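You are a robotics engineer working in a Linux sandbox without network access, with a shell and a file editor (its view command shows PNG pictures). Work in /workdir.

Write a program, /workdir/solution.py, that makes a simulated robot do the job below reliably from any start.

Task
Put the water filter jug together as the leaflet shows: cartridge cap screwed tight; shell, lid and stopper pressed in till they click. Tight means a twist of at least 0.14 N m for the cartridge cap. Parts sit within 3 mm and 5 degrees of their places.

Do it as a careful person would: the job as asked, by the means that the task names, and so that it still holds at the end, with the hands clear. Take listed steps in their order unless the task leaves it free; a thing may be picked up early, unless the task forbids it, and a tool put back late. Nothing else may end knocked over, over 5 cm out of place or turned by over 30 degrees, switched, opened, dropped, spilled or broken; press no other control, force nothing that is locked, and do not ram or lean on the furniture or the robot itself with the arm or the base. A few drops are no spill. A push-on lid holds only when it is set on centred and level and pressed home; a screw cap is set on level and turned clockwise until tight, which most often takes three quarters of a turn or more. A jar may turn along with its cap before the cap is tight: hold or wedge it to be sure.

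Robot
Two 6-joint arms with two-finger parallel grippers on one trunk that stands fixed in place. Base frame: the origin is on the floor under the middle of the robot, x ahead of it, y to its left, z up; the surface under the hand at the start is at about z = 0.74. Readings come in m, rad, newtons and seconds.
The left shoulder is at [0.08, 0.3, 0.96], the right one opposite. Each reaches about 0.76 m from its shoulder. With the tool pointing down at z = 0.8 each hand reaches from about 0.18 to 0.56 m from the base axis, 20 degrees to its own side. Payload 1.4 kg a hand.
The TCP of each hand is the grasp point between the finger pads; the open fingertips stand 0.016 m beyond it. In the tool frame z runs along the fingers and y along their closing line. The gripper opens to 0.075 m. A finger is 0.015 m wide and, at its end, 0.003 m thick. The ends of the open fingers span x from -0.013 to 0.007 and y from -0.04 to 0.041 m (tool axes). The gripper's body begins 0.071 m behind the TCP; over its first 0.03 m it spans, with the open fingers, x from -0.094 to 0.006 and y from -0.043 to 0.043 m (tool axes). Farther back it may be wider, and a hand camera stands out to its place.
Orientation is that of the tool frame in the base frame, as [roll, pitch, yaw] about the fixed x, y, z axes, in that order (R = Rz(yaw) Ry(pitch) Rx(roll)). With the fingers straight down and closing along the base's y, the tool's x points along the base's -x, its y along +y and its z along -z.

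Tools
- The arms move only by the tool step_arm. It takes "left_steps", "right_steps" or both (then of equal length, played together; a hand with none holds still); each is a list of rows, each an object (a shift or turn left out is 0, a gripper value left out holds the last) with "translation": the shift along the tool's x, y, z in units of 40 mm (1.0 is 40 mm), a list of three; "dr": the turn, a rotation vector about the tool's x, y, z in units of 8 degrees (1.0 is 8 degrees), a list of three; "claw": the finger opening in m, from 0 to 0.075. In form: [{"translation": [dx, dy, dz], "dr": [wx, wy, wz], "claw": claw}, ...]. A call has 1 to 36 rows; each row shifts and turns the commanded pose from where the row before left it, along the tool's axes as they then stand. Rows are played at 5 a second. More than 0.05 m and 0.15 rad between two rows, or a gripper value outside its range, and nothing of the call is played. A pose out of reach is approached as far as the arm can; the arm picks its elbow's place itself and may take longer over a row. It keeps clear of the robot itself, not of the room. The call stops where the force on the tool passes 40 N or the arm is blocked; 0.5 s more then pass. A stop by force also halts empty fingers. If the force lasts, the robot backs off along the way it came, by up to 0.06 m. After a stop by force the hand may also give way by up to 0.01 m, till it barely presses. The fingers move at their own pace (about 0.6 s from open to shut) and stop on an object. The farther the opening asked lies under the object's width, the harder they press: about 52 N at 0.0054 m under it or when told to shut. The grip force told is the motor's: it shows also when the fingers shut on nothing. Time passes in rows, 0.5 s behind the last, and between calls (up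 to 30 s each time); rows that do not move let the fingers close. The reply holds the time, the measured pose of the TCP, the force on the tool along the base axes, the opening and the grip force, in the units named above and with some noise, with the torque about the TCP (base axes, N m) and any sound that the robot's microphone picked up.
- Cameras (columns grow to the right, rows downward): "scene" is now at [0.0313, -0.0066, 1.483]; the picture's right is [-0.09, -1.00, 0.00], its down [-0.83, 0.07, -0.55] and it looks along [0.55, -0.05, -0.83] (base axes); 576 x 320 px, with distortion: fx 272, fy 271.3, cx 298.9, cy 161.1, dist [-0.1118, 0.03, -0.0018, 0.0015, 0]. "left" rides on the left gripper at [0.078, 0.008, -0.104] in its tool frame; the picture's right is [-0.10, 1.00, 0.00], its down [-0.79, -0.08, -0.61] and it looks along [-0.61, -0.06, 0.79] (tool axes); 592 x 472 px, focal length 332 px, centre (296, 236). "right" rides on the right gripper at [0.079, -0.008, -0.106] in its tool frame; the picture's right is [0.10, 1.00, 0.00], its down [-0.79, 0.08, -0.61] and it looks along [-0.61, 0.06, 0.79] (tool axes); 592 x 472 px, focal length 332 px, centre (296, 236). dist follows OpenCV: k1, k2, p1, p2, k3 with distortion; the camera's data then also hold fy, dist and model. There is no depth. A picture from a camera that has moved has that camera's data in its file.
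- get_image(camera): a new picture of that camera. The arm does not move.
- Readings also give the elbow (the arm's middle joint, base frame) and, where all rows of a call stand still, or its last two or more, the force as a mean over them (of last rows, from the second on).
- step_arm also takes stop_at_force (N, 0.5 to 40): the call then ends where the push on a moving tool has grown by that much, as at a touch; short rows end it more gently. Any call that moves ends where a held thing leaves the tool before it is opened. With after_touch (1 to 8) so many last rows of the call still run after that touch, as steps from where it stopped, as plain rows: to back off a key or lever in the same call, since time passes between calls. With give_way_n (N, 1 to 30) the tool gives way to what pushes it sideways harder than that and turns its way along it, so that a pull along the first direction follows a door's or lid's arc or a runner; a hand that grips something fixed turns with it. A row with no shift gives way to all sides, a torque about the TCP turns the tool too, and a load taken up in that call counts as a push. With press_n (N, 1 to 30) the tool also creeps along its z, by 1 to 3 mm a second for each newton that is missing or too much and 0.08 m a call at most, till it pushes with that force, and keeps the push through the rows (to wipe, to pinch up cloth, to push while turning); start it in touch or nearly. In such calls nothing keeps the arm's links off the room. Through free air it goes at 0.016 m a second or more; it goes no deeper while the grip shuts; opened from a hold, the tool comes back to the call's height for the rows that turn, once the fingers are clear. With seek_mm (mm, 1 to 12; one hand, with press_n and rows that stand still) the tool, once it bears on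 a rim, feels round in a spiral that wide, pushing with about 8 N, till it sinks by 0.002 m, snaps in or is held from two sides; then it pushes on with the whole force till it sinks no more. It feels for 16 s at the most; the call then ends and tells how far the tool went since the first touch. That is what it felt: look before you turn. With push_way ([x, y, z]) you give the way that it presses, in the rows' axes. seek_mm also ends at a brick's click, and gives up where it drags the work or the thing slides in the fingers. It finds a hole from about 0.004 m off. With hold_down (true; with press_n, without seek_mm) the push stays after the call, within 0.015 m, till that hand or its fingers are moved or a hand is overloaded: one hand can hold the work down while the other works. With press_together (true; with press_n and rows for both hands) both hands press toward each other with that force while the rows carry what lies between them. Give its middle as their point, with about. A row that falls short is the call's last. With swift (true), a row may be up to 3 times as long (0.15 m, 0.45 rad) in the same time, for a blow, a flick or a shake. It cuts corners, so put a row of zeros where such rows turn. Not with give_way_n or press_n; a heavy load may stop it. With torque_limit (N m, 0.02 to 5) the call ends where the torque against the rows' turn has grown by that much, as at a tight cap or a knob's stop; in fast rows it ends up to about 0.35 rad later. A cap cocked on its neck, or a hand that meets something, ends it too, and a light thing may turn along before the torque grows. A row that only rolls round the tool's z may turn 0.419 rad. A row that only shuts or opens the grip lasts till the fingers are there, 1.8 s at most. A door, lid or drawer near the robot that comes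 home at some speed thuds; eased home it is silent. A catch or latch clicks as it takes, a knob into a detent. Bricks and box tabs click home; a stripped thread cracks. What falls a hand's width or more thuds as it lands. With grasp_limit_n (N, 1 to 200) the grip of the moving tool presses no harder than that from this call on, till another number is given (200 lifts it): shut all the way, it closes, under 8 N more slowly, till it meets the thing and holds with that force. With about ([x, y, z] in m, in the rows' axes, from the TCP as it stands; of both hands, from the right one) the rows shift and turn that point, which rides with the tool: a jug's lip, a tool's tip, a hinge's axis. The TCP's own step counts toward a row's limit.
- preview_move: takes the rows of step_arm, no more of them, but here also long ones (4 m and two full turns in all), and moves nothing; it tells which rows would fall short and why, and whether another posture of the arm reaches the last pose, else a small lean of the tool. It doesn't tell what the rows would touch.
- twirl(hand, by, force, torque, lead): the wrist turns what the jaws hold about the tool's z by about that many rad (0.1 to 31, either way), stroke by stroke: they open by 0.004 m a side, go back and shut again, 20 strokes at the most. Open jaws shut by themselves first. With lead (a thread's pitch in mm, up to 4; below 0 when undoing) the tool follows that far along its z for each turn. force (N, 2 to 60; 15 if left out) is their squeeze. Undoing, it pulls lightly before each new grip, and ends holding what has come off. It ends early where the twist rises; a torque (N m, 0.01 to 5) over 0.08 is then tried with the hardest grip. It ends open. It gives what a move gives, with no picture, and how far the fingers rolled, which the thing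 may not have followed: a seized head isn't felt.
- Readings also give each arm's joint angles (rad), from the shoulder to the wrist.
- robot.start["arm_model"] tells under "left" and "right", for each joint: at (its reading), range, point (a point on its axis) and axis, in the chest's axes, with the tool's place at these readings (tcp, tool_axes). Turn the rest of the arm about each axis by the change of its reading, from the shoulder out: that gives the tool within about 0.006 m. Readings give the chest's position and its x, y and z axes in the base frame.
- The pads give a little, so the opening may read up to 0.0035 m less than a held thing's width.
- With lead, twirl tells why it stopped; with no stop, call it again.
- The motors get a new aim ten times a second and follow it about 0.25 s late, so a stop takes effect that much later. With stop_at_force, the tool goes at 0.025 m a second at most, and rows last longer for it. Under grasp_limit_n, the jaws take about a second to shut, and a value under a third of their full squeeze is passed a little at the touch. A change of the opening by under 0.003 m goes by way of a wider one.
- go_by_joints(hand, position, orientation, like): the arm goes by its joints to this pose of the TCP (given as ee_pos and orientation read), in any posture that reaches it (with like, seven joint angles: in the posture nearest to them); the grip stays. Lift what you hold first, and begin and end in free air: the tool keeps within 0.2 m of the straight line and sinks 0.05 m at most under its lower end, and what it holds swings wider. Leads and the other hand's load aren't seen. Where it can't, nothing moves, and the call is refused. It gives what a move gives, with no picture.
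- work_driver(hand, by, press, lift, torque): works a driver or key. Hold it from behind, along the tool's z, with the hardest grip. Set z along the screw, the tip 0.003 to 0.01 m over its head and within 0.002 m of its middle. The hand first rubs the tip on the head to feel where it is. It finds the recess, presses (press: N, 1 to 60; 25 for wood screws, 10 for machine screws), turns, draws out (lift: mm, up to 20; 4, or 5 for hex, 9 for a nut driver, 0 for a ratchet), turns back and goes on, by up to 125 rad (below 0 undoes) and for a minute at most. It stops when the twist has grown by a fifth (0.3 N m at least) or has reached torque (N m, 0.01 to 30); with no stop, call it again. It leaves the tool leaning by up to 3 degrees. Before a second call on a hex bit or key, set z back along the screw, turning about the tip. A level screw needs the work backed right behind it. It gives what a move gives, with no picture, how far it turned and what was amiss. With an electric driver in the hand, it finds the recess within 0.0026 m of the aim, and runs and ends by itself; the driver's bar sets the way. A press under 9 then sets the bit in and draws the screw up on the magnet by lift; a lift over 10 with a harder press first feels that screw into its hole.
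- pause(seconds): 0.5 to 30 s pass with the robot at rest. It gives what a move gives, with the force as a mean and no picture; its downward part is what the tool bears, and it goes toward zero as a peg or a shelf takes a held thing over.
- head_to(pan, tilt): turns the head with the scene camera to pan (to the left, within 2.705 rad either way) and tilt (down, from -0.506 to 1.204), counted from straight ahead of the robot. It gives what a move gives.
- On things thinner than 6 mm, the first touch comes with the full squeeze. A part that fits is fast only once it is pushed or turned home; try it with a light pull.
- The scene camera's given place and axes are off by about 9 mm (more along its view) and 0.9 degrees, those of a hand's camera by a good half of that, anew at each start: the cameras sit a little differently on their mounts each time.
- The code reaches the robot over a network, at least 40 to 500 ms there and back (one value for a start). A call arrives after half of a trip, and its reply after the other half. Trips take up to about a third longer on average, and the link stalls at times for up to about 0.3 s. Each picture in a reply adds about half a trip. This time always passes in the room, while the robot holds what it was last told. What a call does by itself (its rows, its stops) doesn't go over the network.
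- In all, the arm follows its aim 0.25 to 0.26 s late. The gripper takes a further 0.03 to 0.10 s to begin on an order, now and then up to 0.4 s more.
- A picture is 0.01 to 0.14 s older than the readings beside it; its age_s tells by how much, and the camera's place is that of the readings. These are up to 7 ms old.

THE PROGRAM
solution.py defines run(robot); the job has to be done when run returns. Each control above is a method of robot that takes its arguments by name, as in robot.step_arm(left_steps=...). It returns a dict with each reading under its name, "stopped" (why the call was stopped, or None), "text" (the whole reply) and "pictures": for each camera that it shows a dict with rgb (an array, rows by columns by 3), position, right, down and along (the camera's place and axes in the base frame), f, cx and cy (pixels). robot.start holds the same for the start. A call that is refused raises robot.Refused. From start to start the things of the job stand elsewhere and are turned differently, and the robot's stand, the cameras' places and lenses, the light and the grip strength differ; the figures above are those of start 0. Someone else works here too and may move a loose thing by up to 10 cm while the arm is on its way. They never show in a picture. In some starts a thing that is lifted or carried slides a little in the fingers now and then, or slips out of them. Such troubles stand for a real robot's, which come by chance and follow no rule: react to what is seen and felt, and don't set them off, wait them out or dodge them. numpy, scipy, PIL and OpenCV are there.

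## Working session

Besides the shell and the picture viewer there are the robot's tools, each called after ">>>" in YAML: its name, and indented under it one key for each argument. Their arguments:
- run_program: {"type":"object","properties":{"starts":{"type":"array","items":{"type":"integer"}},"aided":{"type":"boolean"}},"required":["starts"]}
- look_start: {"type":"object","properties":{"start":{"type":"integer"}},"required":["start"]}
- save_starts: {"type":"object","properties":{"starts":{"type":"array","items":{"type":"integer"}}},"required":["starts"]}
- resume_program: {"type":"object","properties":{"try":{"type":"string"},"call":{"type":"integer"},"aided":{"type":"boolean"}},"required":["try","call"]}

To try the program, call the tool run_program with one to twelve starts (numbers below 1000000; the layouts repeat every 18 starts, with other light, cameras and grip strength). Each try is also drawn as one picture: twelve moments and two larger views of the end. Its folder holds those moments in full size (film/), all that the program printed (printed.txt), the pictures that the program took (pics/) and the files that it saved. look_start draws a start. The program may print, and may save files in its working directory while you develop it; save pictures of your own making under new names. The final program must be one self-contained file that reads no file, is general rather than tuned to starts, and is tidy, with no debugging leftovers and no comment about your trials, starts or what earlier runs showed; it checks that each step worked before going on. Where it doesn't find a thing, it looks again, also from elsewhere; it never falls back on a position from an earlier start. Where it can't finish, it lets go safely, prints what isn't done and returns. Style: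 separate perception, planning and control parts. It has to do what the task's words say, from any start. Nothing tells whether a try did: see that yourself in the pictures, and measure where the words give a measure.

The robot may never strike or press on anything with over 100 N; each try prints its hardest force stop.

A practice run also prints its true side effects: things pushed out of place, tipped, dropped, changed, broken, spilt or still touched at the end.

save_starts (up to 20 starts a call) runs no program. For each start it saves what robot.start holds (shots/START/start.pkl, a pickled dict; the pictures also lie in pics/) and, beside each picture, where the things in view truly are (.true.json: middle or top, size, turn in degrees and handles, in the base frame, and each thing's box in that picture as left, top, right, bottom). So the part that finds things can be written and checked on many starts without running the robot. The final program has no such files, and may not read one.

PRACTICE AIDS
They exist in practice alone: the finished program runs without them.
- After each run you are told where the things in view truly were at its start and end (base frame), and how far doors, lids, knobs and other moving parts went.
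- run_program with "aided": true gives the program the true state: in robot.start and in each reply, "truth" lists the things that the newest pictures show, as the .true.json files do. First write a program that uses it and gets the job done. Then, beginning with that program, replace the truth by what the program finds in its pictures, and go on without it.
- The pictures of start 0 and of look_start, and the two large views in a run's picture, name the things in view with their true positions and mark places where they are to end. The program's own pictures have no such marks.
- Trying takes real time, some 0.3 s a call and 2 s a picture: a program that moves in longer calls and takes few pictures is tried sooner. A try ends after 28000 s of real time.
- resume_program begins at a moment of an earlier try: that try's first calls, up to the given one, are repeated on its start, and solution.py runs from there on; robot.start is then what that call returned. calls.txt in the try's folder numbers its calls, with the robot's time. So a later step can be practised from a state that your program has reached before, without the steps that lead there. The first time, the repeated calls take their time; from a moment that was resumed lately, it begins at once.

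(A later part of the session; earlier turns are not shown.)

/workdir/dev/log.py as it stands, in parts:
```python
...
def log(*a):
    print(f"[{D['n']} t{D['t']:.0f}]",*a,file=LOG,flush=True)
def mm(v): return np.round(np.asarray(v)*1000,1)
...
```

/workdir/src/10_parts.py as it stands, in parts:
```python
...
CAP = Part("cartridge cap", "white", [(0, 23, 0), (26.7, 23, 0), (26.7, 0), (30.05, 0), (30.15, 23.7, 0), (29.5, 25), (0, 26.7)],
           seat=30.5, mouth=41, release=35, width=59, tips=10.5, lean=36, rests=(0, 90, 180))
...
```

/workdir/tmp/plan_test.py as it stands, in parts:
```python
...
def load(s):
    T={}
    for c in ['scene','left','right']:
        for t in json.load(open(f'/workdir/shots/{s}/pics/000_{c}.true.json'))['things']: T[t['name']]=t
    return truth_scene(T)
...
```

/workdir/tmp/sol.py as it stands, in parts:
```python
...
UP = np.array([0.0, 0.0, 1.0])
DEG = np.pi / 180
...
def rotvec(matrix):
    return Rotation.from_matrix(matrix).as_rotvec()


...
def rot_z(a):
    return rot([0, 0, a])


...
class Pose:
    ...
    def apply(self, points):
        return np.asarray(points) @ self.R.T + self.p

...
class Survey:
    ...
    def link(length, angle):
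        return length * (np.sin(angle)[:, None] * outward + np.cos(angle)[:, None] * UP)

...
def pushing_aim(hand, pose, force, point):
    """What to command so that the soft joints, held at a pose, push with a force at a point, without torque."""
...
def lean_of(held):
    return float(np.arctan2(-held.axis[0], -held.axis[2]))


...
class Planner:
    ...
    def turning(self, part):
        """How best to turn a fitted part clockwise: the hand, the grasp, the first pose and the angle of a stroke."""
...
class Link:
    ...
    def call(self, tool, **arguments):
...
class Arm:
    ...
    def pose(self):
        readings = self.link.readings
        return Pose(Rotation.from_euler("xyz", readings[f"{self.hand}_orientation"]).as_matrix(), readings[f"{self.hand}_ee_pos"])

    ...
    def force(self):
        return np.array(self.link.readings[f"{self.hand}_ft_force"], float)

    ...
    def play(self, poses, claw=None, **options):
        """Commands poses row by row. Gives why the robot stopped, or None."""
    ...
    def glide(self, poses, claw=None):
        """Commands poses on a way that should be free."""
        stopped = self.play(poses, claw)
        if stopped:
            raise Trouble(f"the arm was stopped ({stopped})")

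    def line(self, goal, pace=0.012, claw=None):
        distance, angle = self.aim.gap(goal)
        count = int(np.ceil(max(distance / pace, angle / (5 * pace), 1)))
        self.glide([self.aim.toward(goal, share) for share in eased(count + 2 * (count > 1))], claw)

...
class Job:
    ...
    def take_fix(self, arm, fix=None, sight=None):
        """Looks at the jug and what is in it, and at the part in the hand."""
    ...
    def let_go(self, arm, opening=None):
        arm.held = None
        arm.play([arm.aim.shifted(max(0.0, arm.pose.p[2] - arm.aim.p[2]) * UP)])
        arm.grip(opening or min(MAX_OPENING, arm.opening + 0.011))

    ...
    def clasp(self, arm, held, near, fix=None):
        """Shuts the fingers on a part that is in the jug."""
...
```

```bash
cd /workdir; ls runs/010_start28 runs/010_start28/film; cat runs/010_start28/printed.txt | cut -c1-600; W=230 ./mv_ 010_start28 436 496 | cut -c1-230; ls runs/010_start28/pics | tail -5
```

```text
runs/010_start28:
calls.txt
film
film.png
fits.pkl
fits0.jpg
fits1.jpg
fits2.jpg
log.txt
moves.txt
pics
printed.txt
solution.py
states.pkl

runs/010_start28/film:
00_0s.png
01_40s.png
02_87s.png
03_122s.png
04_186s.png
05_287s.png
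06_428s.png
07_557s.png
08_684s.png
09_799s.png
10_885s.png
11_917s.png
EXC Trouble('the jug is not where it was')
calls 739 sim 917 wall 1827 cpu 39
436 t564.1 l 2 p [380.9 36.1 942.4] lag [-2.5 -0.7 -1.3] [-0.1 0.3 -0.1] F [0.2 0 -0.6] T [0 -1 -3] w68.5 dq [-3 -4 10 -4 -5 2]
437 t565.1 l 2 p [380.8 35.9 942.3] lag [-3.3 -0.6 -2 ] [-0.1 0.3 -0.1] F [1.1 -0.1 0.6] T [-2 2 -4] w68.5 dq [-4 -6 16 -7 -4 3]
438 t566.2 l 2 p [379.2 35.4 940.8] lag [-2.5 -0.1 -1.2] [-0.2 0.2 -0.2] F [0.8 -0.6 1.8] T [4 8 -3] w68.5 dq [-2 -7 14 -7 -5 1]
439 t567.7 l 2 p [379.2 36.1 939.6] lag [-2.5 -0.8 0 ] [-0.1 -0 -0.2] F [-0.5 0.1 0.4] T [6 3 2] w57.6 dq [-5 -7 11 -5 -1 2]
440 t568.8 l 2 p [379.2 36.1 939.6] lag [-2.5 -0.8 0 ] [-0.1 -0 -0.2] F [0.3 0 -0.1] T [4 -1 1] w57.6 dq [-5 -7 11 -5 -1 1]
441 t569.6 l 1 p [379.2 36.3 938.9] lag [-10.2 6.6 -17.4] [1.9 3.5 -0.8] F [1.6 -2 8.4] T [-18 10 2] w57.6 dq [3 22 30 12 -20 -12]
442 t570.5 l 1 p [379.7 37.3 938.9] lag [-11 6.1 -18.1] [2.1 3.5 -0.8] F [0.1 0.5 5.2] T [-7 5 6] w57.6 dq [-1 24 30 13 -16 -10]
443 t571.4 l 1 p [380.1 37.9 938.9] lag [-11.3 6.7 -18.2] [2.1 3.6 -0.7] F [0.3 -1.3 6.4] T [-11 -13 6] w57.6 dq [0 24 30 16 -16 -8]
444 t572.3 l 1 p [380.2 38.2 938.8] lag [-11.3 7.3 -18.3] [2 3.7 -1 ] F [-0.4 0 4.8] T [-15 -13 8] w57.6 dq [2 22 33 14 -21 -16]
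445 t573.2 l 1 p [380.4 38.4 938.9] lag [-11.6 7.7 -18.6] [2.3 3.7 -0.5] F [1.9 -0.8 6.8] T [-21 7 10] w57.6 dq [1 24 31 19 -15 -6]
446 t574.1 l 1 p [380.5 38.7 939.2] lag [-11.7 8 -18.9] [2.3 4 -0.6] F [3.7 -3 7.1] T [3 18 9] w57.6 dq [3 28 26 25 -19 -8]
447 t575.0 l 1 p [380.4 38.9 938.8] lag [-11.8 8.5 -18.5] [2.3 4.1 -0.8] F [-0.4 -0.1 4 ] T [8 17 7] w57.6 dq [4 27 25 28 -21 -12]
448 t575.9 l 1 p [381 39.2 938.9] lag [-12.6 8.7 -19 ] [2.4 4.2 -0.7] F [0.9 -1.2 6.7] T [-2 23 5] w57.6 dq [3 27 26 29 -20 -9]
449 t576.8 l 1 p [381.7 40 938.5] lag [-12.9 8.5 -18.7] [2.5 3.9 -0.7] F [-1.5 0.4 5.6] T [6 -13 8] w57.6 dq [0 24 30 27 -14 -8]
450 t577.7 l 1 p [382.1 40.2 938.5] lag [-12.8 9.1 -19 ] [2.5 4.1 -0.4] F [-2.5 -0.1 4 ] T [4 -22 10] w57.6 dq [3 24 29 28 -15 -5]
451 t578.6 l 1 p [382.7 40.3 938.1] lag [-13 9.3 -18.6] [2.4 4.1 -0.7] F [-1.3 -1.4 3.8] T [0 -22 9] w57.6 dq [4 22 31 28 -18 -10]
452 t579.5 l 1 p [383.7 41.2 938.3] lag [-13.4 8.7 -19.1] [2.4 4.1 -0.6] F [-3.9 1.8 4.6] T [-3 -33 7] w57.6 dq [1 24 31 28 -16 -7]
453 t580.4 l 1 p [384.8 42.5 938.1] lag [-13.7 8.1 -18.8] [2.3 4.1 -0.8] F [-2.9 1.2 3.3] T [-7 -28 13] w57.6 dq [1 23 31 27 -18 -10]
454 t581.4 l 1 p [386 43.4 938.2] lag [-13.9 8.2 -19 ] [2.6 4.2 -1.1] F [-3.4 1 4.3] T [6 -22 22] w57.6 dq [-1 27 26 34 -16 -14]
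455 t582.4 l 1 p [386.9 44.9 937.8] lag [-13.8 7.4 -18.5] [2.2 4.2 -1.1] F [-5.2 2 2.5] T [-12 -32 18] w57.6 dq [0 25 27 30 -20 -13]
456 t583.4 l 1 p [387.9 46 937.9] lag [-13.9 7.3 -18.8] [2.5 4.3 -1 ] F [-3.7 1.1 4.5] T [8 -13 26] w57.6 dq [-1 29 21 37 -17 -12]
457 t584.3 l 1 p [387.8 47.6 937.7] lag [-12.9 6.5 -18.5] [2.3 4.2 -0.7] F [-4 1.5 3.3] T [-4 -22 15] w57.6 dq [-1 30 20 33 -15 -7]
458 t585.2 l 1 p [388.7 48.8 937.6] lag [-13.5 6.4 -18.4] [2.4 4.2 -0.9] F [-1.8 1.1 4.7] T [-1 -17 12] w57.6 dq [-2 31 18 36 -15 -9]
459 t586.1 l 1 p [389.4 50.3 937.8] lag [-13.3 5.7 -18.5] [2.3 4.1 -0.8] F [-3.1 0.5 4.5] T [-5 -14 14] w57.6 dq [-3 30 21 31 -14 -7]
460 t586.9 l 1 p [391 50.9 938.8] lag [-1.6 -0.6 -1 ] [0.1 0.4 -0.1] F [0.9 -1.2 1 ] T [12 -5 3] w57.6 dq [-2 3 -2 5 -3 1]
461 t587.8 l 1 p [390.9 50.7 938.6] lag [-1.5 -0.4 0.2] [0 0.2 -0.2] F [-2.3 0 1.1] T [4 -15 2] w57.6 dq [-2 0 -1 5 -2 -1]
462 t588.9 l 2 p [391.2 50.7 939.3] lag [-1.8 -0.4 -0.5] [-0.1 0.2 -0.1] F [-1.8 0.7 -1.4] T [-1 -2 6] w68.5 dq [-2 -3 5 -1 -3 2]
463 t594.8 l 26 p [382.4 39 941.1] lag [-2.8 -3.1 0.2] [-0.3 0.5 0.2] F [-0.8 2.5 -0.6] T [-6 5 -3] w68.5 dq [-6 4 -9 11 -8 12]
464 t595.9 l 2 p [380.1 37.9 941.3] lag [-2.4 -4.2 0.2] [-0.6 0.5 0.1] F [-0.5 1.6 -0.9] T [0 -4 -5] w68.5 dq [-6 5 -9 7 -11 11]
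465 t597.0 l 2 p [380.1 37.5 941.4] lag [-2.8 -5.3 0.1] [-0.8 0.4 -0.1] F [-1.1 1.1 -0.4] T [-3 0 -3] w68.5 dq [-8 3 -5 2 -13 11]
467 t598.7 l 2 p [380.6 39.3 940.6] lag [-1.2 -2.8 1 ] [-1 0.1 -0.1] F [1.4 -2 -0.3] T [4 -2 -1] w68.5 dq [-1 -6 5 -8 -14 3]
468 t599.9 l 2 p [382.4 41.1 940.2] lag [-1.2 -1.6 2.1] [-0.8 0.1 -0.1] F [1 -0.7 -0.6] T [6 -1 3] w68.5 dq [0 -8 4 -3 -11 1]
469 t601.0 l 2 p [383.6 42.7 940.3] lag [-1.9 -1.5 3 ] [-0.9 -0.1 -0.1] F [0.2 -1.8 -0.2] T [0 -1 1] w68.5 dq [-1 -13 8 -5 -11 2]
470 t602.0 l 2 p [383.6 42.6 941.5] lag [-2.2 -0.8 2.8] [-0.7 0.1 -0.1] F [1.8 -1.3 1.3] T [3 -1 2] w68.5 dq [-1 -12 6 0 -11 1]
471 t603.2 l 2 p [383 43.7 941.6] lag [-1.9 -1.2 2.7] [-0.8 0.1 -0.1] F [2 -1.4 -0.5] T [2 -4 3] w68.5 dq [-1 -11 6 -2 -11 2]
472 t604.4 l 2 p [382.4 44 941.1] lag [-1.3 -1.5 3.2] [-0.6 0 0.1] F [0.2 -0.6 -0.9] T [11 -1 3] w57.3 dq [-1 -7 -3 4 -8 5]
473 t605.5 l 2 p [382.4 44 941.1] lag [-1.3 -1.5 3.2] [-0.6 0 0.1] F [0.5 -1 0.4] T [3 3 0] w57.3 dq [-1 -7 -3 4 -8 5]
474 t606.4 l 1 p [382.9 43.7 939.9] lag [-11.2 7.2 -17.4] [1.9 3.5 -1.4] F [-0.7 -0.5 7.5] T [-3 -2 13] w57.3 dq [2 15 41 4 -20 -24]
475 t607.3 l 1 p [383.2 43.9 940.1] lag [-11.2 7.1 -18.6] [2.2 3.8 -1.5] F [0.3 -0.7 6.6] T [5 0 14] w57.3 dq [2 24 32 13 -21 -25]
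476 t608.1 l 1 p [382.8 45 940.5] lag [-10.9 6.6 -19 ] [2.3 3.9 -1.3] F [2.4 -5 8.5] T [28 16 23] w57.3 dq [1 30 25 19 -19 -20]
477 t609.0 l 1 p [381.9 45.9 940 ] lag [-10.6 6.9 -18.4] [2.3 3.9 -1 ] F [1.8 -1.4 7 ] T [26 11 15] w57.3 dq [2 30 21 23 -18 -15]
478 t609.8 l 1 p [381.9 46.8 940.2] lag [-11.4 7.1 -19 ] [2.3 4 -1 ] F [0.5 -1.2 6.8] T [14 0 12] w57.3 dq [2 28 26 21 -19 -16]
479 t610.7 l 1 p [382.5 48.1 940.2] lag [-12.2 6.8 -19 ] [2.3 4 -1 ] F [0.5 -1.5 7.8] T [6 0 12] w57.3 dq [0 28 26 23 -19 -13]
480 t611.6 l 1 p [382.7 49.1 940.3] lag [-12.1 7 -19.2] [2.4 4.1 -1.2] F [2.7 -4.6 8.2] T [17 4 23] w57.3 dq [1 29 25 25 -20 -17]
481 t612.5 l 1 p [382.8 49.1 940.3] lag [-12.2 8 -19.2] [2.4 4.3 -1 ] F [1.1 -1.3 6.8] T [15 11 12] w57.3 dq [3 30 23 29 -20 -16]
482 t613.4 l 1 p [383.3 50.2 940.3] lag [-12.7 7.3 -19.3] [2.5 4.1 -1 ] F [-0.4 -0.9 7.3] T [18 -2 16] w57.3 dq [0 29 25 28 -17 -12]
483 t614.3 l 1 p [384.9 51.2 940.1] lag [-13.9 7.3 -19.2] [2.3 4.1 -1.3] F [1 -1.4 6.5] T [6 -16 11] w57.3 dq [-1 23 32 24 -21 -17]
484 t615.2 l 1 p [385.7 51.3 940.3] lag [-13.5 8 -19.5] [2.3 4.2 -1.3] F [-1.2 0.6 5 ] T [-5 -17 13] w57.3 dq [1 24 34 23 -22 -19]
485 t616.1 l 1 p [386.8 52.1 940.1] lag [-14 7.4 -19.2] [2.2 4.3 -1.4] F [-2.1 0.3 4.9] T [-11 -3 10] w57.3 dq [0 24 31 26 -23 -19]
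486 t616.9 l 1 p [387.5 52.5 940.1] lag [-13.8 7.7 -19.4] [2.3 4.2 -1.1] F [-3.2 1 3.4] T [-3 -20 14] w57.3 dq [0 25 31 26 -18 -14]
487 t617.8 l 1 p [387.8 52.3 940 ] lag [-13.5 8.3 -19.3] [2.3 4.3 -0.9] F [-4.7 2.6 4.9] T [-8 -18 18] w57.3 dq [2 27 28 31 -19 -12]
488 t618.6 l 1 p [388.9 53.4 939.9] lag [-14.2 7.2 -19.3] [2.4 4.4 -1.3] F [-3.8 1.2 3.7] T [-6 -7 16] w57.3 dq [-1 28 26 33 -20 -16]
489 t619.5 l 1 p [389 53.7 939.9] lag [-13.4 7.8 -19.3] [2.5 4.3 -1.2] F [0.5 -1.1 5.9] T [7 -8 17] w57.3 dq [1 30 24 34 -18 -17]
490 t620.4 l 1 p [389.7 54.6 939.8] lag [-13.8 7.2 -19.2] [2.4 4.4 -0.8] F [0.5 -2.1 7.6] T [13 -13 16] w57.3 dq [-1 31 21 36 -16 -9]
491 t621.3 l 1 p [390 55.8 940 ] lag [-13.4 6.6 -19.4] [2.4 4.4 -0.8] F [1.5 -3.5 8 ] T [28 -22 16] w57.3 dq [-1 33 19 36 -16 -9]
492 t622.2 l 1 p [390.1 57.4 939.5] lag [-13 5.9 -18.7] [2.3 4.2 -0.7] F [-4.9 1.2 3.2] T [8 -27 21] w57.3 dq [-2 32 18 33 -14 -7]
493 t623.2 l 1 p [390.4 58.9 939.5] lag [-12.8 5.4 -18.8] [2.3 4.4 -1.1] F [-1.2 -0.8 5.5] T [-2 -26 25] w57.3 dq [-2 37 13 38 -17 -13]
494 t624.2 l 1 p [391.4 58.9 941 ] lag [-1 0 -1.5] [-0 0.3 0.1] F [3.9 -3.5 2.6] T [7 3 3] w57.3 dq [0 0 5 -2 -3 2]
495 t625.1 l 1 p [391 58.7 940.9] lag [-0.6 0.2 0.1] [-0 0.3 0.1] F [-0.3 1.1 0.3] T [-7 -9 0] w57.3 dq [1 1 -2 4 -3 1]
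496 t626.4 l 2 p [391.2 58.9 940.8] lag [-0.8 0 0.2] [-0 0.3 0.1] F [-0.2 -0.9 -0.1] T [-1 -3 3] w68.2 dq [0 0 -2 5 -3 2]
787_scene.png
789_scene.json
789_scene.png
791_left.json
791_left.png
```

```bash
cd /workdir; for s in 20 21 26; do echo == $s; ./lg 010_start$s 250 2000 "twist|TRUTH|TROUBLE" | cut -c1-200 | tail -28; done
```

```text
== 20
[646 t877] twist False push 6 span 80 Tz 14 15 18 17 14 14 12 10 13 13 19 12 16 16 14 17 24 20 16 20 23 14 -4
[651 t887] TRUTH jug [455.1 134.8] -117.0 | tank [2.9 -1.8 0 ] y157 t0 | cap [2.9 -1.8 30.7] y173 t0
[679 t915] twist False push 7 span 80 Tz 15 14 12 15 13 17 17 16 17 15 15 21 18 12 20 12 11 12 16 19 11 14 8
[684 t924] TRUTH jug [461.1 132.5] -131.0 | tank [-0.1 -2.5 0 ] y94 t0 | cap [-0.1 -2.5 30.7] y95 t0
[711 t952] twist False push 8 span 80 Tz 13 11 16 12 14 21 16 20 12 19 14 15 13 15 12 19 21 14 9 17 15 15 -2
[715 t961] TRUTH jug [466.6 126.5] -152.0 | tank [1.4 -1.5 0 ] y33 t0 | cap [1.4 -1.5 30.7] y16 t0
[744 t990] twist False push 9 span 80 Tz 13 16 17 16 14 8 14 24 22 13 20 10 14 15 11 14 19 12 16 19 18 14 13 -2
[749 t1000] TRUTH jug [473.9 124.5] -167.0 | tank [0.1 -1.5 0 ] y-24 t0 | cap [0.1 -1.5 30.7] y-62 t0
[780 t1032] twist False push 10 span 80 Tz 13 24 14 24 18 11 22 18 11 10 16 14 12 15 19 16 16 15 17 18 26 28 17 14 15 -1
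[785 t1041] TRUTH jug [481.7 120.7] 165.0 | tank [1.3 -0.7 0 ] y-78 t0 | cap [1.3 -0.7 30.7] y-143 t0
[816 t1073] twist False push 11 span 80 Tz 16 21 15 16 19 12 20 33 26 17 26 17 21 11 19 14 20 19 20 21 25 18 14 14 19 -3
[821 t1082] TRUTH jug [489 119.6] 141.0 | tank [1 0.4 0 ] y-129 t0 | cap [1 0.4 30.7] y138 t0
[854 t1116] twist False push 12 span 80 Tz 18 15 18 12 21 22 13 16 19 21 18 15 13 14 17 19 15 17 16 16 23 13 17 23 14 19 -4
[856 t1119] TROUBLE in screw : the cap does not get tight
[865 t1137] TRUTH jug [498.7 121.7] 124.0 | tank [2.3 1.3 0 ] y177 t0 | cap [2.3 1.3 30.7] y58 t0
[870 t1144] TRUTH jug [498.7 121.7] 124.0 | tank [2.3 1.3 0 ] y177 t0 | cap [2.3 1.3 30.7] y58 t0
[896 t1170] twist False push 6 span 80 Tz 18 14 10 18 16 18 15 10 9 12 14 17 18 25 19 17 17 18 15 15 12 15 2
[900 t1179] TRUTH jug [505.6 122.7] 108.0 | tank [4.4 0.3 0 ] y108 t0 | cap [4.4 0.3 30.7] y-22 t0
[928 t1208] twist False push 6 span 80 Tz 15 14 11 13 17 18 22 15 26 16 15 16 16 14 15 13 13 14 16 14 21 20 10 -8
[933 t1217] TRUTH jug [516 122.7] 83.0 | tank [3 -0.7 0 ] y41 t0 | cap [3 -0.7 30.7] y-102 t0
[964 t1248] twist False push 6 span 80 Tz 16 15 15 16 16 23 14 18 15 14 14 13 23 19 12 15 16 18 15 17 17 14 20 5
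[969 t1258] TRUTH jug [525.4 122 ] 59.0 | tank [2.6 -2 0 ] y-26 t0 | cap [2.6 -2 30.7] y178 t0
[1001 t1291] twist False push 6 span 80 Tz 12 9 17 14 16 19 14 25 14 14 18 14 17 13 12 10 11 12 25 18 16 11 11 0
[1005 t1299] TRUTH jug [536.4 120.3] 37.0 | tank [2.6 -2.3 0 ] y-93 t0 | cap [2.6 -2.3 30.7] y100 t0
[1034 t1330] twist False push 6 span 80 Tz 17 15 12 7 24 23 11 15 13 15 16 15 15 11 10 15 11 10 17 6 17 19 13 2
[1039 t1339] TRUTH jug [547.8 117 ] 19.0 | tank [1.2 -1 0 ] y-160 t0 | cap [1.2 -1 30.7] y21 t0
[1067 t1368] TROUBLE in screw : the pose is out of reach
[1067 t1368] TROUBLE in withdraw : the pose is out of reach
== 21
[760 t820] twist False push 12 span 80 Tz 15 12 15 16 16 18 19 15 20 14 24 19 20 32 16 8 33 9 27 19 21 20 16 2
[762 t822] TROUBLE in screw : the cap does not get tight
[771 t840] TRUTH jug [428.4 -35 ] 110.0 | tank [2.6 1 0 ] y171 t0 | cap [2.6 1 30.7] y88 t0
[775 t845] TRUTH jug [428.4 -35 ] 110.0 | tank [2.6 1 0 ] y171 t0 | cap [2.6 1 30.7] y88 t0
[799 t865] twist False push 6 span 80 Tz 18 13 16 10 15 22 12 15 15 10 15 17 18 12 11 16 13 21 14 15 5 0
[803 t874] TRUTH jug [433.4 -36.5] 91.0 | tank [2.6 2.5 0 ] y101 t0 | cap [2.6 2.5 30.7] y8 t0
[830 t896] twist False push 6 span 80 Tz 13 15 22 13 16 15 20 12 14 14 26 14 14 10 20 16 25 14 12 11 15 3
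[835 t904] TRUTH jug [443.1 -37.4] 61.0 | tank [0.9 3.4 0 ] y34 t0 | cap [0.9 3.4 30.7] y-69 t0
[861 t927] twist False push 6 span 80 Tz 17 19 20 8 28 20 15 19 18 16 5 14 15 16 12 14 8 13 12 17 0
[868 t937] TRUTH jug [452.2 -37.4] 36.0 | tank [-2.2 3.4 0 ] y-34 t0 | cap [-2.2 3.4 30.7] y-145 t0
[896 t961] twist False push 6 span 80 Tz 13 21 17 20 13 14 15 22 17 12 15 20 23 17 16 8 24 13 13 14 0
[900 t969] TRUTH jug [455.8 -36.4] 25.0 | tank [0.2 3.4 0 ] y-102 t0 | cap [0.2 3.4 30.7] y137 t0
[925 t990] twist False push 6 span 80 Tz 21 20 18 14 12 7 14 13 12 18 21 22 26 21 13 20 17 10 6 6 3
[930 t999] TRUTH jug [460.7 -36 ] 7.0 | tank [1.3 3 0 ] y-172 t0 | cap [1.3 3 30.7] y57 t0
[955 t1020] twist False push 6 span 80 Tz 16 10 15 13 20 18 19 18 11 18 14 11 14 13 24 12 15 14 10 23 -2
[962 t1031] TRUTH jug [470.3 -37.7] -15.0 | tank [-0.3 3.7 0 ] y119 t0 | cap [-0.3 3.7 30.7] y-21 t0
[988 t1053] twist False push 6 span 80 Tz 5 14 19 15 23 10 15 12 19 18 16 14 18 16 19 10 25 18 13 2
[992 t1060] TRUTH jug [474 -36.3] -26.0 | tank [1 1.3 0 ] y51 t0 | cap [1 1.3 30.7] y-98 t0
[1018 t1083] twist False push 6 span 80 Tz 23 12 21 14 21 13 7 15 13 30 17 15 12 16 21 16 14 13 16 21 4
[1026 t1094] TRUTH jug [483.4 -38 ] -44.0 | tank [-1.4 1 0 ] y-19 t0 | cap [-1.4 1 30.7] y-178 t0
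[1053 t1118] twist False push 7 span 80 Tz 17 19 25 17 19 19 13 16 22 14 22 16 17 22 26 28 13 10 11 4
[1060 t1128] TRUTH jug [487.7 -41.5] -57.0 | tank [0.3 1.5 0 ] y-84 t0 | cap [0.3 1.5 30.7] y105 t0
[1090 t1154] twist False push 8 span 80 Tz 15 12 17 17 22 16 17 19 16 14 19 29 8 17 15 19 21 19 15 14 12 0
[1097 t1164] TRUTH jug [495.7 -43.9] -80.0 | tank [-2.7 0.9 0 ] y-147 t0 | cap [-2.7 0.9 30.7] y26 t0
[1125 t1188] twist False push 9 span 80 Tz 23 17 18 26 11 11 28 18 17 14 12 15 18 14 15 12 18 15 18 14 17 2
[1132 t1199] TRUTH jug [502 -46.7] -97.0 | tank [-4 0.7 0 ] y153 t0 | cap [-4 0.7 30.7] y-50 t0
[1135 t1202] TROUBLE in clasp : the pose is out of reach
[1147 t1225] TROUBLE in clasp : the jug is not where it was
== 26
[508 t628] TRUTH jug [510.2 -3.3] -112.0 | tank [-1.2 -3.7 0 ] y-64 t0 | cap [-1.2 -3.7 31.7] y75 t0
[537 t653] twist False push 6 span 80 Tz 10 8 13 5 4 6 4 5 6 8 7 7 10 13 7 11 7 7 6 7 6 0
[546 t665] TRUTH jug [516.2 -0.8] -120.0 | tank [-2.2 -3.2 0 ] y-72 t0 | cap [-2.2 -3.2 31.7] y-2 t0
[576 t691] twist False push 6 span 80 Tz -2 10 5 8 9 8 5 7 8 10 6 11 10 5 7 5 9 11 11 7 11 -6
[582 t701] TRUTH jug [520.4 -1.2] -126.0 | tank [-3.4 -1.8 0 ] y-78 t0 | cap [-3.4 -1.8 30.7] y-78 t0
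[609 t725] twist False push 6 span 80 Tz 6 12 11 20 23 15 26 28 17 14 22 16 19 7 10 15 16 20 13 11 -1
[616 t735] TRUTH jug [529.6 -4.5] -152.0 | tank [-6.6 -0.5 2 ] y-120 t3 | cap [-6.6 -0.5 32.7] y-146 t3
[645 t760] twist False push 7 span 80 Tz 16 15 13 13 28 20 19 14 17 14 20 15 17 11 16 22 18 16 16 10 3
[654 t772] TRUTH jug [530.2 -10.8] 171.0 | tank [-3.2 1.8 0 ] y177 t0 | cap [-3.2 1.8 30.7] y135 t0
[655 t774] TROUBLE in clasp : the pose is out of reach
[663 t792] TRUTH jug [524.1 -12.3] 170.0 | tank [-2.1 0.3 0 ] y176 t0 | cap [-2.1 0.3 30.7] y133 t0
[666 t796] TRUTH jug [524.1 -12.3] 170.0 | tank [-2.1 0.3 0 ] y176 t0 | cap [-2.1 0.3 30.7] y133 t0
[683 t811] twist False push 6 span 40 Tz 13 14 9 17 10 22 12 14 17 15 -1
[687 t816] TRUTH jug [526.6 -14.8] 164.0 | tank [0.4 1.8 0 ] y144 t0 | cap [0.4 1.8 30.7] y96 t0
[704 t832] twist False push 6 span 40 Tz 16 13 15 16 16 27 12 14 16 10 1
[708 t837] TRUTH jug [529.2 -19.2] 150.0 | tank [1.8 3.2 0 ] y111 t0 | cap [1.8 3.2 30.7] y58 t0
[724 t852] twist False push 6 span 40 Tz 12 12 22 13 9 18 13 14 23 14 15 0
[731 t860] TRUTH jug [535.4 -21.2] 132.0 | tank [-1.4 2.2 0 ] y78 t0 | cap [-1.4 2.2 30.7] y20 t0
[748 t876] twist False push 6 span 40 Tz 15 13 16 17 12 14 13 17 11 9 4
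[752 t881] TRUTH jug [538.9 -25.4] 119.0 | tank [1.1 2.4 0 ] y47 t0 | cap [1.1 2.4 30.7] y-17 t0
[770 t897] twist False push 6 span 40 Tz 16 22 9 12 15 25 16 10 21 25 14 -2
[779 t907] TRUTH jug [546.4 -24.3] 98.0 | tank [-0.4 1.3 0 ] y14 t0 | cap [-0.4 1.3 30.7] y-55 t0
[799 t926] twist False push 6 span 40 Tz 20 12 21 19 13 15 9 12 17 15 15 -5
[807 t935] TRUTH jug [552.5 -25.9] 77.0 | tank [-1.5 -0.1 0 ] y-18 t0 | cap [-1.5 -0.1 30.7] y-91 t0
[827 t953] twist False push 6 span 40 Tz 5 11 13 17 16 23 20 12 12 15 10 -5
[836 t963] TRUTH jug [560.7 -27.5] 57.0 | tank [-2.7 1.5 0 ] y-49 t0 | cap [-2.7 1.5 30.7] y-126 t0
[841 t968] TROUBLE in clasp : the pose is out of reach
[841 t968] TROUBLE in withdraw : the pose is out of reach
```

```bash
cd /workdir; cat lg; grep TRUTH runs/010_start28/log.txt | tail -16 | sed -e 's/\[[^]]*\]//g' | cut -c1-200; cat dev/truthscene.py | head -30; cat build.py
```

```text
#!/bin/bash
# lg RUN FROM TO [pattern]: log lines between two call numbers
awk -v a=$2 -v b=$3 '{n=substr($1,2)+0} n>=a&&n<=b' runs/$1/log.txt | grep -E "${4:-.}" | sed -E 's/ +/ /g; s/\[ /[/g; s/\. /  /g; s/ +/ /g; s/(TRUTH jug[^|]*\|[^|]*)\|.*(\|[^|]*)$/\1\2/; s/cartridge //g' | cut -c1-${W:-170}
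   TRUTH jug  -90.0 | tank  y78 t0 | cartridge shell  y-146 t0 | carbon block  y132 t0 | screen  y-120 t0 | cartridge cap  y-176 t0
   TRUTH jug  -90.0 | tank  y78 t0 | cartridge shell  y-146 t0 | carbon block  y132 t0 | screen  y-120 t0 | cartridge cap  y-176 t0
   TRUTH jug  -90.0 | tank  y78 t0 | cartridge shell  y-146 t0 | carbon block  y132 t0 | screen  y-120 t0 | cartridge cap  y-176 t0
   TRUTH jug  -90.0 | tank  y77 t0 | cartridge shell  y-146 t0 | carbon block  y132 t0 | screen  y-120 t0 | cartridge cap  y105 t0
   TRUTH jug  -93.0 | tank  y75 t0 | cartridge shell  y-149 t0 | carbon block  y132 t0 | screen  y-123 t0 | cartridge cap  y26 t0
   TRUTH jug  -94.0 | tank  y73 t0 | cartridge shell  y-150 t0 | carbon block  y132 t0 | screen  y-125 t0 | cartridge cap  y-52 t0
   TRUTH jug  -95.0 | tank  y72 t0 | cartridge shell  y-151 t0 | carbon block  y132 t0 | screen  y-125 t0 | cartridge cap  y-131 t0
   TRUTH jug  -96.0 | tank  y72 t0 | cartridge shell  y-151 t0 | carbon block  y132 t0 | screen  y-126 t0 | cartridge cap  y149 t0
   TRUTH jug  -96.0 | tank  y71 t0 | cartridge shell  y-152 t0 | carbon block  y132 t0 | screen  y-126 t0 | cartridge cap  y67 t0
   TRUTH jug  -113.0 | tank  y51 t0 | cartridge shell  y-176 t0 | carbon block  y132 t0 | screen  y-150 t0 | cartridge cap  y-13 t0
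   TRUTH jug  -135.0 | tank  y-10 t0 | cartridge shell  y112 t0 | carbon block  y132 t0 | screen  y138 t0 | cartridge cap  y-90 t0
   TRUTH jug  -152.0 | tank  y-71 t0 | cartridge shell  y37 t0 | carbon block  y132 t0 | screen  y63 t0 | cartridge cap  y-166 t0
   TRUTH jug  172.0 | tank  y-134 t0 | cartridge shell  y-39 t0 | carbon block  y132 t0 | screen  y-13 t0 | cartridge cap  y116 t0
   TRUTH jug  146.0 | tank  y170 t0 | cartridge shell  y-112 t0 | carbon block  y132 t0 | screen  y-86 t0 | cartridge cap  y40 t0
   TRUTH jug  119.0 | tank  y115 t0 | cartridge shell  y174 t0 | carbon block  y132 t0 | screen  y-159 t0 | cartridge cap  y-37 t0
   TRUTH jug  90.0 | tank  y64 t0 | cartridge shell  y103 t0 | carbon block  y132 t0 | screen  y130 t0 | cartridge cap  y-108 t0
NAMES={TANK:'filter tank',SHELL:'cartridge shell',BLOCK:'carbon block',SCREEN:'filter screen',CAP:'cartridge cap',LID:'tank lid',STOPPER:'filler stopper',JUG:'filter jug'}
def truth_body(scene,part,t):
    c=np.array(t['centre']);tilt=t['tilt']*DEG
    if tilt>60*DEG: d=heading(t['yaw']*DEG+np.pi/2)
    else: d=unit([scene.beside_board(c+e)-scene.beside_board(c-e) for e in 1e-4*np.eye(3)])
    ax=np.sin(tilt)*d+np.cos(tilt)*UP
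    return Body(part,c-ax*part.height/2,ax)
def truth_scene(T):
    j=T['filter jug']['centre']
    scene=Scene(Pose(p=(j[0],j[1]+.025,BOARD_Z)),np.array([.03,0,1.48]))
    for part in PARTS: scene.loose[part]=truth_body(scene,part,T[NAMES[part]])
    return scene
"""build.py [dev files...]: concatenates src/*.py and the given dev hooks into solution.py"""
import glob,sys
src=''.join(open(f).read() for f in sorted(glob.glob('/workdir/src/*.py'))).rstrip()+'\n'
open('/workdir/tmp/sol.py','w').write(src)
if sys.argv[1:]!=['-']:
    open('/workdir/solution.py','w').write(src+''.join('\n\n'+open(f'/workdir/dev/{n}.py').read() for n in sys.argv[1:]))
```

View /workdir/runs/010_start28/film/07_557s.png

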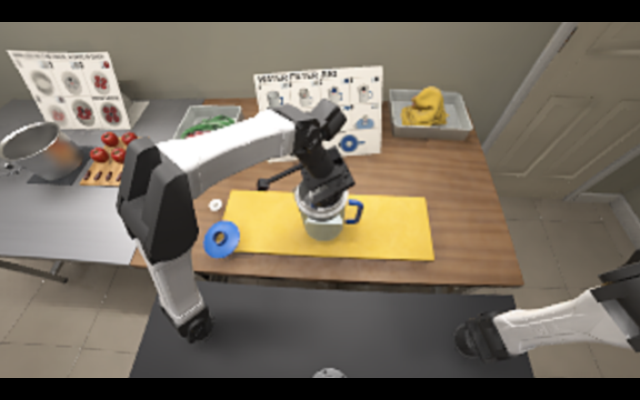

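```bash
cd /workdir; grep -h STOPPED runs/00[5-9]*/log.txt | cut -c1-260 | sort | uniq | head -30; ls runs; grep -n "def twist" -A22 runs/009_start0/solution.py | head -60; ./lg 009_start0 0 2000 "twist|screw" | head -30
```

```text
002_start0
003_start0
004_start0
004_start18
004_start36
005_start0
005_start10
006_start0
006_start9
007_start0
007_start10
007_start13
007_start3
008_start10
008_start12
008_start13
008_start16
008_start3
008_start5
009_start0
009_start10
009_start12
009_start16
009_start3
009_start5
010_start19
010_start20
010_start21
010_start25
010_start26
010_start27
010_start28
010_start32
[315 t528] screw left 
```

```bash
cd /workdir; W=200 ./mv_ 010_start28 686 712 | cut -c1-200; python - <<'E'
import pickle
for r in ('010_start28','010_start26','010_start20','010_start21'):
    s=pickle.load(open(f'runs/{r}/states.pkl','rb'))
    print(r,[(k,len(v['inserted'])) for k,v in s.items()])
E
grep -n "screw" runs/010_start2[0168]/log.txt | head -12
```

```text
686 t840.4 l 2 p [375.4 80.2 941.2] lag [-0.9 -2.9 1.7] [-0.7 -0.1 0.1] F [1.9 -1.9 0.5] T [-1 1 2] w68.5 dq [-4 -4 -1 -1 -6 8]
687 t841.7 l 2 p [374.6 81.1 940.7] lag [-0.1 -3.8 2.2] [-0.7 -0.2 0.2] F [0.4 -1.2 -0.1] T [9 -3 4] w57.9 dq [-4 -1 -7 0 -6 10]
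688 t842.8 l 2 p [374.6 81.1 940.7] lag [-0.1 -3.8 2.2] [-0.7 -0.2 0.2] F [0.9 0.2 0.7] T [13 -2 0] w57.9 dq [-4 -1 -7 0 -6 10]
689 t843.8 l 2 p [374 82.7 938.8] lag [-21.4 11.6 -29 ] [3.7 6.6 -1.3] F [1.9 -2.3 14.2] T [3 0 17] w57.9 dq [-1 46 46 37 -21 -17]
690 t844.7 l 1 p [373.6 83.8 938.9] lag [-21.6 12 -30.3] [3.7 7 -1.4] F [1.7 -1.4 12.5] T [4 3 19] w57.9 dq [1 50 44 38 -26 -21]
691 t845.6 l 1 p [373.3 85.9 939 ] lag [-21.9 11.1 -30.5] [3.8 7.1 -1.3] F [0.9 -0.9 12.9] T [-3 11 14] w57.9 dq [-1 54 40 42 -25 -17]
692 t846.6 l 1 p [373.4 86.4 939.1] lag [-22.6 12.6 -30.6] [4.1 7.2 -1.1] F [3.7 -2.2 13.1] T [18 10 11] w57.9 dq [-1 52 42 47 -19 -13]
693 t847.5 l 1 p [374 88.8 939 ] lag [-23.4 11.2 -30.6] [4 7.1 -1.2] F [1.1 -1.9 12 ] T [5 -6 16] w57.9 dq [-5 51 43 45 -19 -12]
694 t848.4 l 1 p [374.7 90.6 938.7] lag [-23.8 11.3 -30.4] [4 7.2 -1.4] F [0.5 -1.7 11.2] T [6 -12 19] w57.9 dq [-5 51 43 47 -19 -15]
695 t849.3 l 1 p [375.8 92.2 938.7] lag [-24.6 11.3 -30.7] [4 7.2 -1.3] F [0.5 -0.7 10.7] T [-2 -20 14] w57.9 dq [-6 49 47 46 -18 -13]
696 t850.2 l 1 p [376.8 93.4 938.7] lag [-24.8 11.4 -30.7] [3.9 7.1 -1.4] F [-1.1 -0.1 10.7] T [-2 -19 17] w57.9 dq [-6 46 50 43 -19 -15]
697 t851.1 l 1 p [377.2 94.8 938.5] lag [-24.4 10.9 -30.5] [3.9 7.2 -1.4] F [-1.5 1 10 ] T [-7 -12 21] w57.9 dq [-6 50 45 47 -18 -14]
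698 t852.0 l 1 p [377.8 95.3 938.7] lag [-24.6 11.6 -30.8] [4.1 7.3 -1.3] F [-0.8 -1.5 13.5] T [10 -9 18] w57.9 dq [-5 51 43 51 -16 -13]
699 t852.8 l 1 p [377.6 96.5 938.7] lag [-24 11.1 -30.7] [4 7.3 -1.3] F [0.7 -1.4 12.1] T [2 -12 15] w57.9 dq [-5 53 42 50 -16 -14]
700 t853.8 l 1 p [377.3 96.9 938.5] lag [-23.6 11.6 -30.4] [3.9 7.3 -1.4] F [-2.9 0.9 9.5] T [-1 -17 18] w57.9 dq [-3 51 43 49 -18 -17]
701 t854.6 l 1 p [378.2 97.5 938.4] lag [-24.5 11.3 -30.4] [4 7.5 -1.4] F [0.4 -0.3 11 ] T [1 -6 23] w57.9 dq [-4 53 40 55 -17 -15]
702 t855.5 l 1 p [378.3 97.5 938.3] lag [-23.9 11.9 -30.4] [4.1 7.4 -1.4] F [-1.6 -0.5 13.1] T [10 -9 14] w57.9 dq [-3 53 39 54 -15 -18]
703 t856.4 l 1 p [378.3 98.4 938.1] lag [-23.5 11.1 -30.2] [3.9 7.3 -1.3] F [-1.5 1 11.3] T [0 -13 18] w57.9 dq [-4 55 37 54 -16 -15]
704 t857.4 l 1 p [378.4 99.7 938.3] lag [-23.3 10.5 -30.4] [4 7.2 -1.2] F [-1.2 -2.2 11.7] T [11 -19 25] w57.9 dq [-6 56 37 52 -12 -13]
705 t858.3 l 1 p [378.8 100.2 938 ] lag [-23.1 10.8 -29.8] [3.7 7.1 -1.2] F [-3.3 1.9 10.3] T [-14 -27 16] w57.9 dq [-3 52 41 48 -15 -15]
706 t859.2 l 1 p [380.2 101.3 938.1] lag [-23.6 9.8 -29.9] [3.9 7.2 -1.3] F [-3.8 1.9 10.2] T [-6 -17 15] w57.9 dq [-7 55 36 53 -12 -13]
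707 t860.0 l 1 p [381.1 101.9 938.1] lag [-23.2 10 -29.8] [3.7 7.3 -1.2] F [-0.1 -1.1 11.6] T [5 -1 16] w57.9 dq [-5 55 36 52 -15 -14]
708 t860.9 l 1 p [380.6 103.4 938.1] lag [-21.6 8.7 -29.7] [3.8 7 -1.1] F [-2.8 -0.2 9.5] T [6 -15 29] w57.9 dq [-7 60 30 50 -9 -11]
709 t861.8 l 1 p [381.6 103.8 938.1] lag [-22.2 9.2 -29.4] [3.7 6.9 -1 ] F [-0.3 -1 10.5] T [-7 -20 25] w57.9 dq [-6 55 37 47 -9 -9]
710 t862.7 l 1 p [382.2 104.3 937.8] lag [-21.3 8.7 -28.9] [3.6 6.8 -0.8] F [-4.9 1.4 9.2] T [-10 -30 24] w57.9 dq [-6 56 33 47 -7 -6]
711 t863.7 l 1 p [383.7 104.6 939.8] lag [-1.5 -0.3 -2 ] [0.2 0.4 -0.1] F [3 -2.7 2.9] T [18 -7 -3] w57.9 dq [-2 4 2 2 -1 1]
712 t864.7 l 1 p [383.4 104.6 939.8] lag [-1.2 -0.3 0 ] [0.2 0.4 0 ] F [0 -0.8 0.4] T [6 -11 4] w57.9 dq [-2 4 -6 10 -1 3]
010_start28 [(19, 0), (35, 0), (69, 1), (85, 1), (111, 2), (127, 2), (143, 2), (171, 3), (189, 3), (218, 4), (233, 4), (261, 5), (713, 5), (724, 5), (726, 5), (737, 5)]
010_start26 [(19, 0), (34, 0), (67, 1), (85, 1), (116, 2), (136, 2), (141, 2), (148, 2), (199, 2), (228, 3), (252, 3), (281, 4), (297, 4), (342, 5), (655, 5), (661, 5), (841, 5)]
010_start20 [(19, 0), (35, 0), (148, 1), (194, 1), (219, 2), (235, 2), (250, 2), (275, 3), (296, 3), (319, 4), (366, 4), (420, 5), (856, 5), (863, 5), (1067, 5)]
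010_start21 [(19, 0), (34, 0), (66, 1), (73, 1), (80, 1), (93, 1), (100, 1), (115, 1), (146, 2), (160, 2), (175, 2), (202, 3), (216, 3), (243, 4), (260, 4), (324, 5), (762, 5), (769, 5), (1135, 5), (1145, 5)]
runs/010_start20/log.txt:261:[420 t615] screw
runs/010_start20/log.txt:335:[856 t1119] TROUBLE in screw : the cartridge cap does not get tight
runs/010_start20/log.txt:343:[863 t1130] screw
runs/010_start20/log.txt:376:[1067 t1368] TROUBLE in screw : the pose is out of reach
runs/010_start21/log.txt:236:[324 t390] screw
runs/010_start21/log.txt:310:[762 t822] TROUBLE in screw : the cartridge cap does not get tight
runs/010_start21/log.txt:318:[769 t834] screw
runs/010_start21/log.txt:393:[1145 t1218] screw
runs/010_start21/log.txt:408:    self.screw()
runs/010_start21/log.txt:413:  File "solution.py", line 1697, in screw
runs/010_start26/log.txt:221:[342 t461] screw
runs/010_start26/log.txt:282:[661 t784] screw
```

```bash
cd /workdir; ls dev tmp | head -80; cat > mkres.py <<'E'
"""mkres.py RUN CALL: writes dev/state.py with the snapshot"""
import pickle,sys
s=pickle.load(open(f'/workdir/runs/{sys.argv[1]}/states.pkl','rb'))[int(sys.argv[2])]
open('/workdir/dev/state.py','w').write('STATE='+repr(s)+'\n')
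E
python mkres.py 010_start28 261
cat > dev/exp1.py <<'E'
def stroke(arm, point, span, push, limit, step):
    start = arm.pose
    pivot = start.apply(point)
    arm.glide([pushing_aim(arm.hand, start, -f * UP, pivot) for f in np.linspace(0, push, 4)[1:]])
    log('pushed', arm.force, np.round(arm.torque*100))
    rows = [pushing_aim(arm.hand, start.turned(rot_z(-a), pivot), -push * UP, pivot) for a in np.arange(step, span + 1e-6, step)]
    t0 = D['t']
    stopped = arm.play(rows, torque_limit=limit)
    turned = -rotvec(arm.pose.R @ start.R.T)[2]
    log(f'STROKE push {push} limit {limit} step {step/DEG:.0f}: stopped', stopped, f'turned {turned/DEG:.1f} dt {D["t"]-t0:.1f}', arm.force, np.round(arm.torque*100), 'drift', mm(arm.pose.apply(point)-pivot))
    if stopped:
        log(arm.link.readings['text'].replace('\n', ' ; ')[:900])
        arm.link.call('pause', seconds=1.0)
        log('after pause', arm.force, np.round(arm.torque*100))
        if arm.force[2] > push / 2:
            arm.aim = pushing_aim(arm.hand, start.turned(rot_z(-turned - 1.5*DEG), pivot), -push * UP, pivot)
    arm.line(arm.pose, 0.02)
    return stopped

def resumed(job):
    hand, held, first, span = job.planner.turning(CAP)
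    log('lean', lean_of(held)/DEG, span/DEG)
    arm, fix = job.arms[hand], None
    plan = [(6, .15, 8, 80), (10, .15, 8, 80), (15, .15, 8, 80), (20, .15, 8, 80), (15, .1, 4, 80), (15, .15, 4, 80), (15, .15, 4, 80), (15, .15, 4, 30),
            (15, .2, 4, 30), (15, .25, 4, 30), (20, .25, 4, 30), (20, .3, 4, 30), (10, .2, 4, 30)]
    for push, limit, step, sp in plan:
        fix = job.clasp(arm, held, first, fix)
        stroke(arm, held.centre, min(span, sp*DEG), push, limit, step*DEG)
        job.let_go(arm)
        log('let go', arm.force, 'lag', mm(arm.aim.p-arm.pose.p), np.round(rotvec(arm.aim.R@arm.pose.R.T)/DEG,1))
    job.take_fix(arm, fix)
E
python build.py truthscene log state exp1; python -c "import solution"; grep -n "^261\|^ *261" runs/010_start28/calls.txt | cut -c1-200
```

```text
dev:
aided.py
base0.py
exp1.py
exp2.py
exp3.py
exp_clear.py
log.py
shapes0.py
truthscene.py
vis0.py

tmp:
a.png
all_a.png
all_b.png
b.png
bias.py
ed.py
fing.py
fit0.pkl
kin0.py
kin1.py
lagfit.py
leaf0.png
mock.py
off.py
p1.txt
p2.txt
plan_test.py
prof.py
sol.py
surv.py
t.py
tab.py
261:261 358.3 s get_image
```

>>> resume_program:
  try: "010_start28"
  call: 261
  aided: true

```text
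start 28: the program ran to its end; ended at 651 s after 189 calls; force stops 0; side effects: none; picture: runs/011_start28/film.png
truly, at the start (base frame, m): filter tank middle [0.548, 0.097, 0.785], turned 95.0 degrees; carbon block middle [0.448, -0.199, 0.787], turned 93.0 degrees; filter screen middle [0.525, -0.066, 0.75], turned -131.0 degrees; cartridge shell middle [0.318, -0.161, 0.793], turned -166.0 degrees; cartridge cap middle [0.534, -0.264, 0.753], turned 134.0 degrees; tank lid middle [0.316, 0.35, 0.768], turned 87.0 degrees; filler stopper middle [0.441, 0.409, 0.754], turned 62.0 degrees; filter jug middle [0.392, 0.015, 0.841], turned -90.0 degrees; filter board middle [0.392, 0.04, 0.748], turned -90.0 degrees; red napkin middle [0.653, 0.512, 0.775], its own corners [[0.611, 0.501, 0.753], [0.702, 0.447, 0.746], [0.78, 0.513, 0.763], [0.607, 0.618, 0.745]], 40% lying open; linen basket middle [0.727, 0.523, 0.772], turned 0.0 degrees; filter leaflet middle [0.761, 0.072, 0.873], turned -81.0 degrees
truly, at the end (base frame, m): filter tank middle [0.399, 0.043, 0.912], turned 67.0 degrees; cartridge shell middle [0.399, 0.043, 0.88], turned -166.0 degrees; cartridge cap middle [0.399, 0.043, 0.92], turned -16.0 degrees; tank lid middle [0.315, 0.351, 0.768], turned 87.0 degrees; filler stopper middle [0.441, 0.409, 0.754], turned 62.0 degrees; filter jug middle [0.394, 0.019, 0.841], turned -98.0 degrees; filter board middle [0.392, 0.04, 0.748], turned -90.0 degrees; filter leaflet middle [0.761, 0.072, 0.873], turned -81.0 degrees
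calls 450 sim 651 wall 671 cpu 7
```

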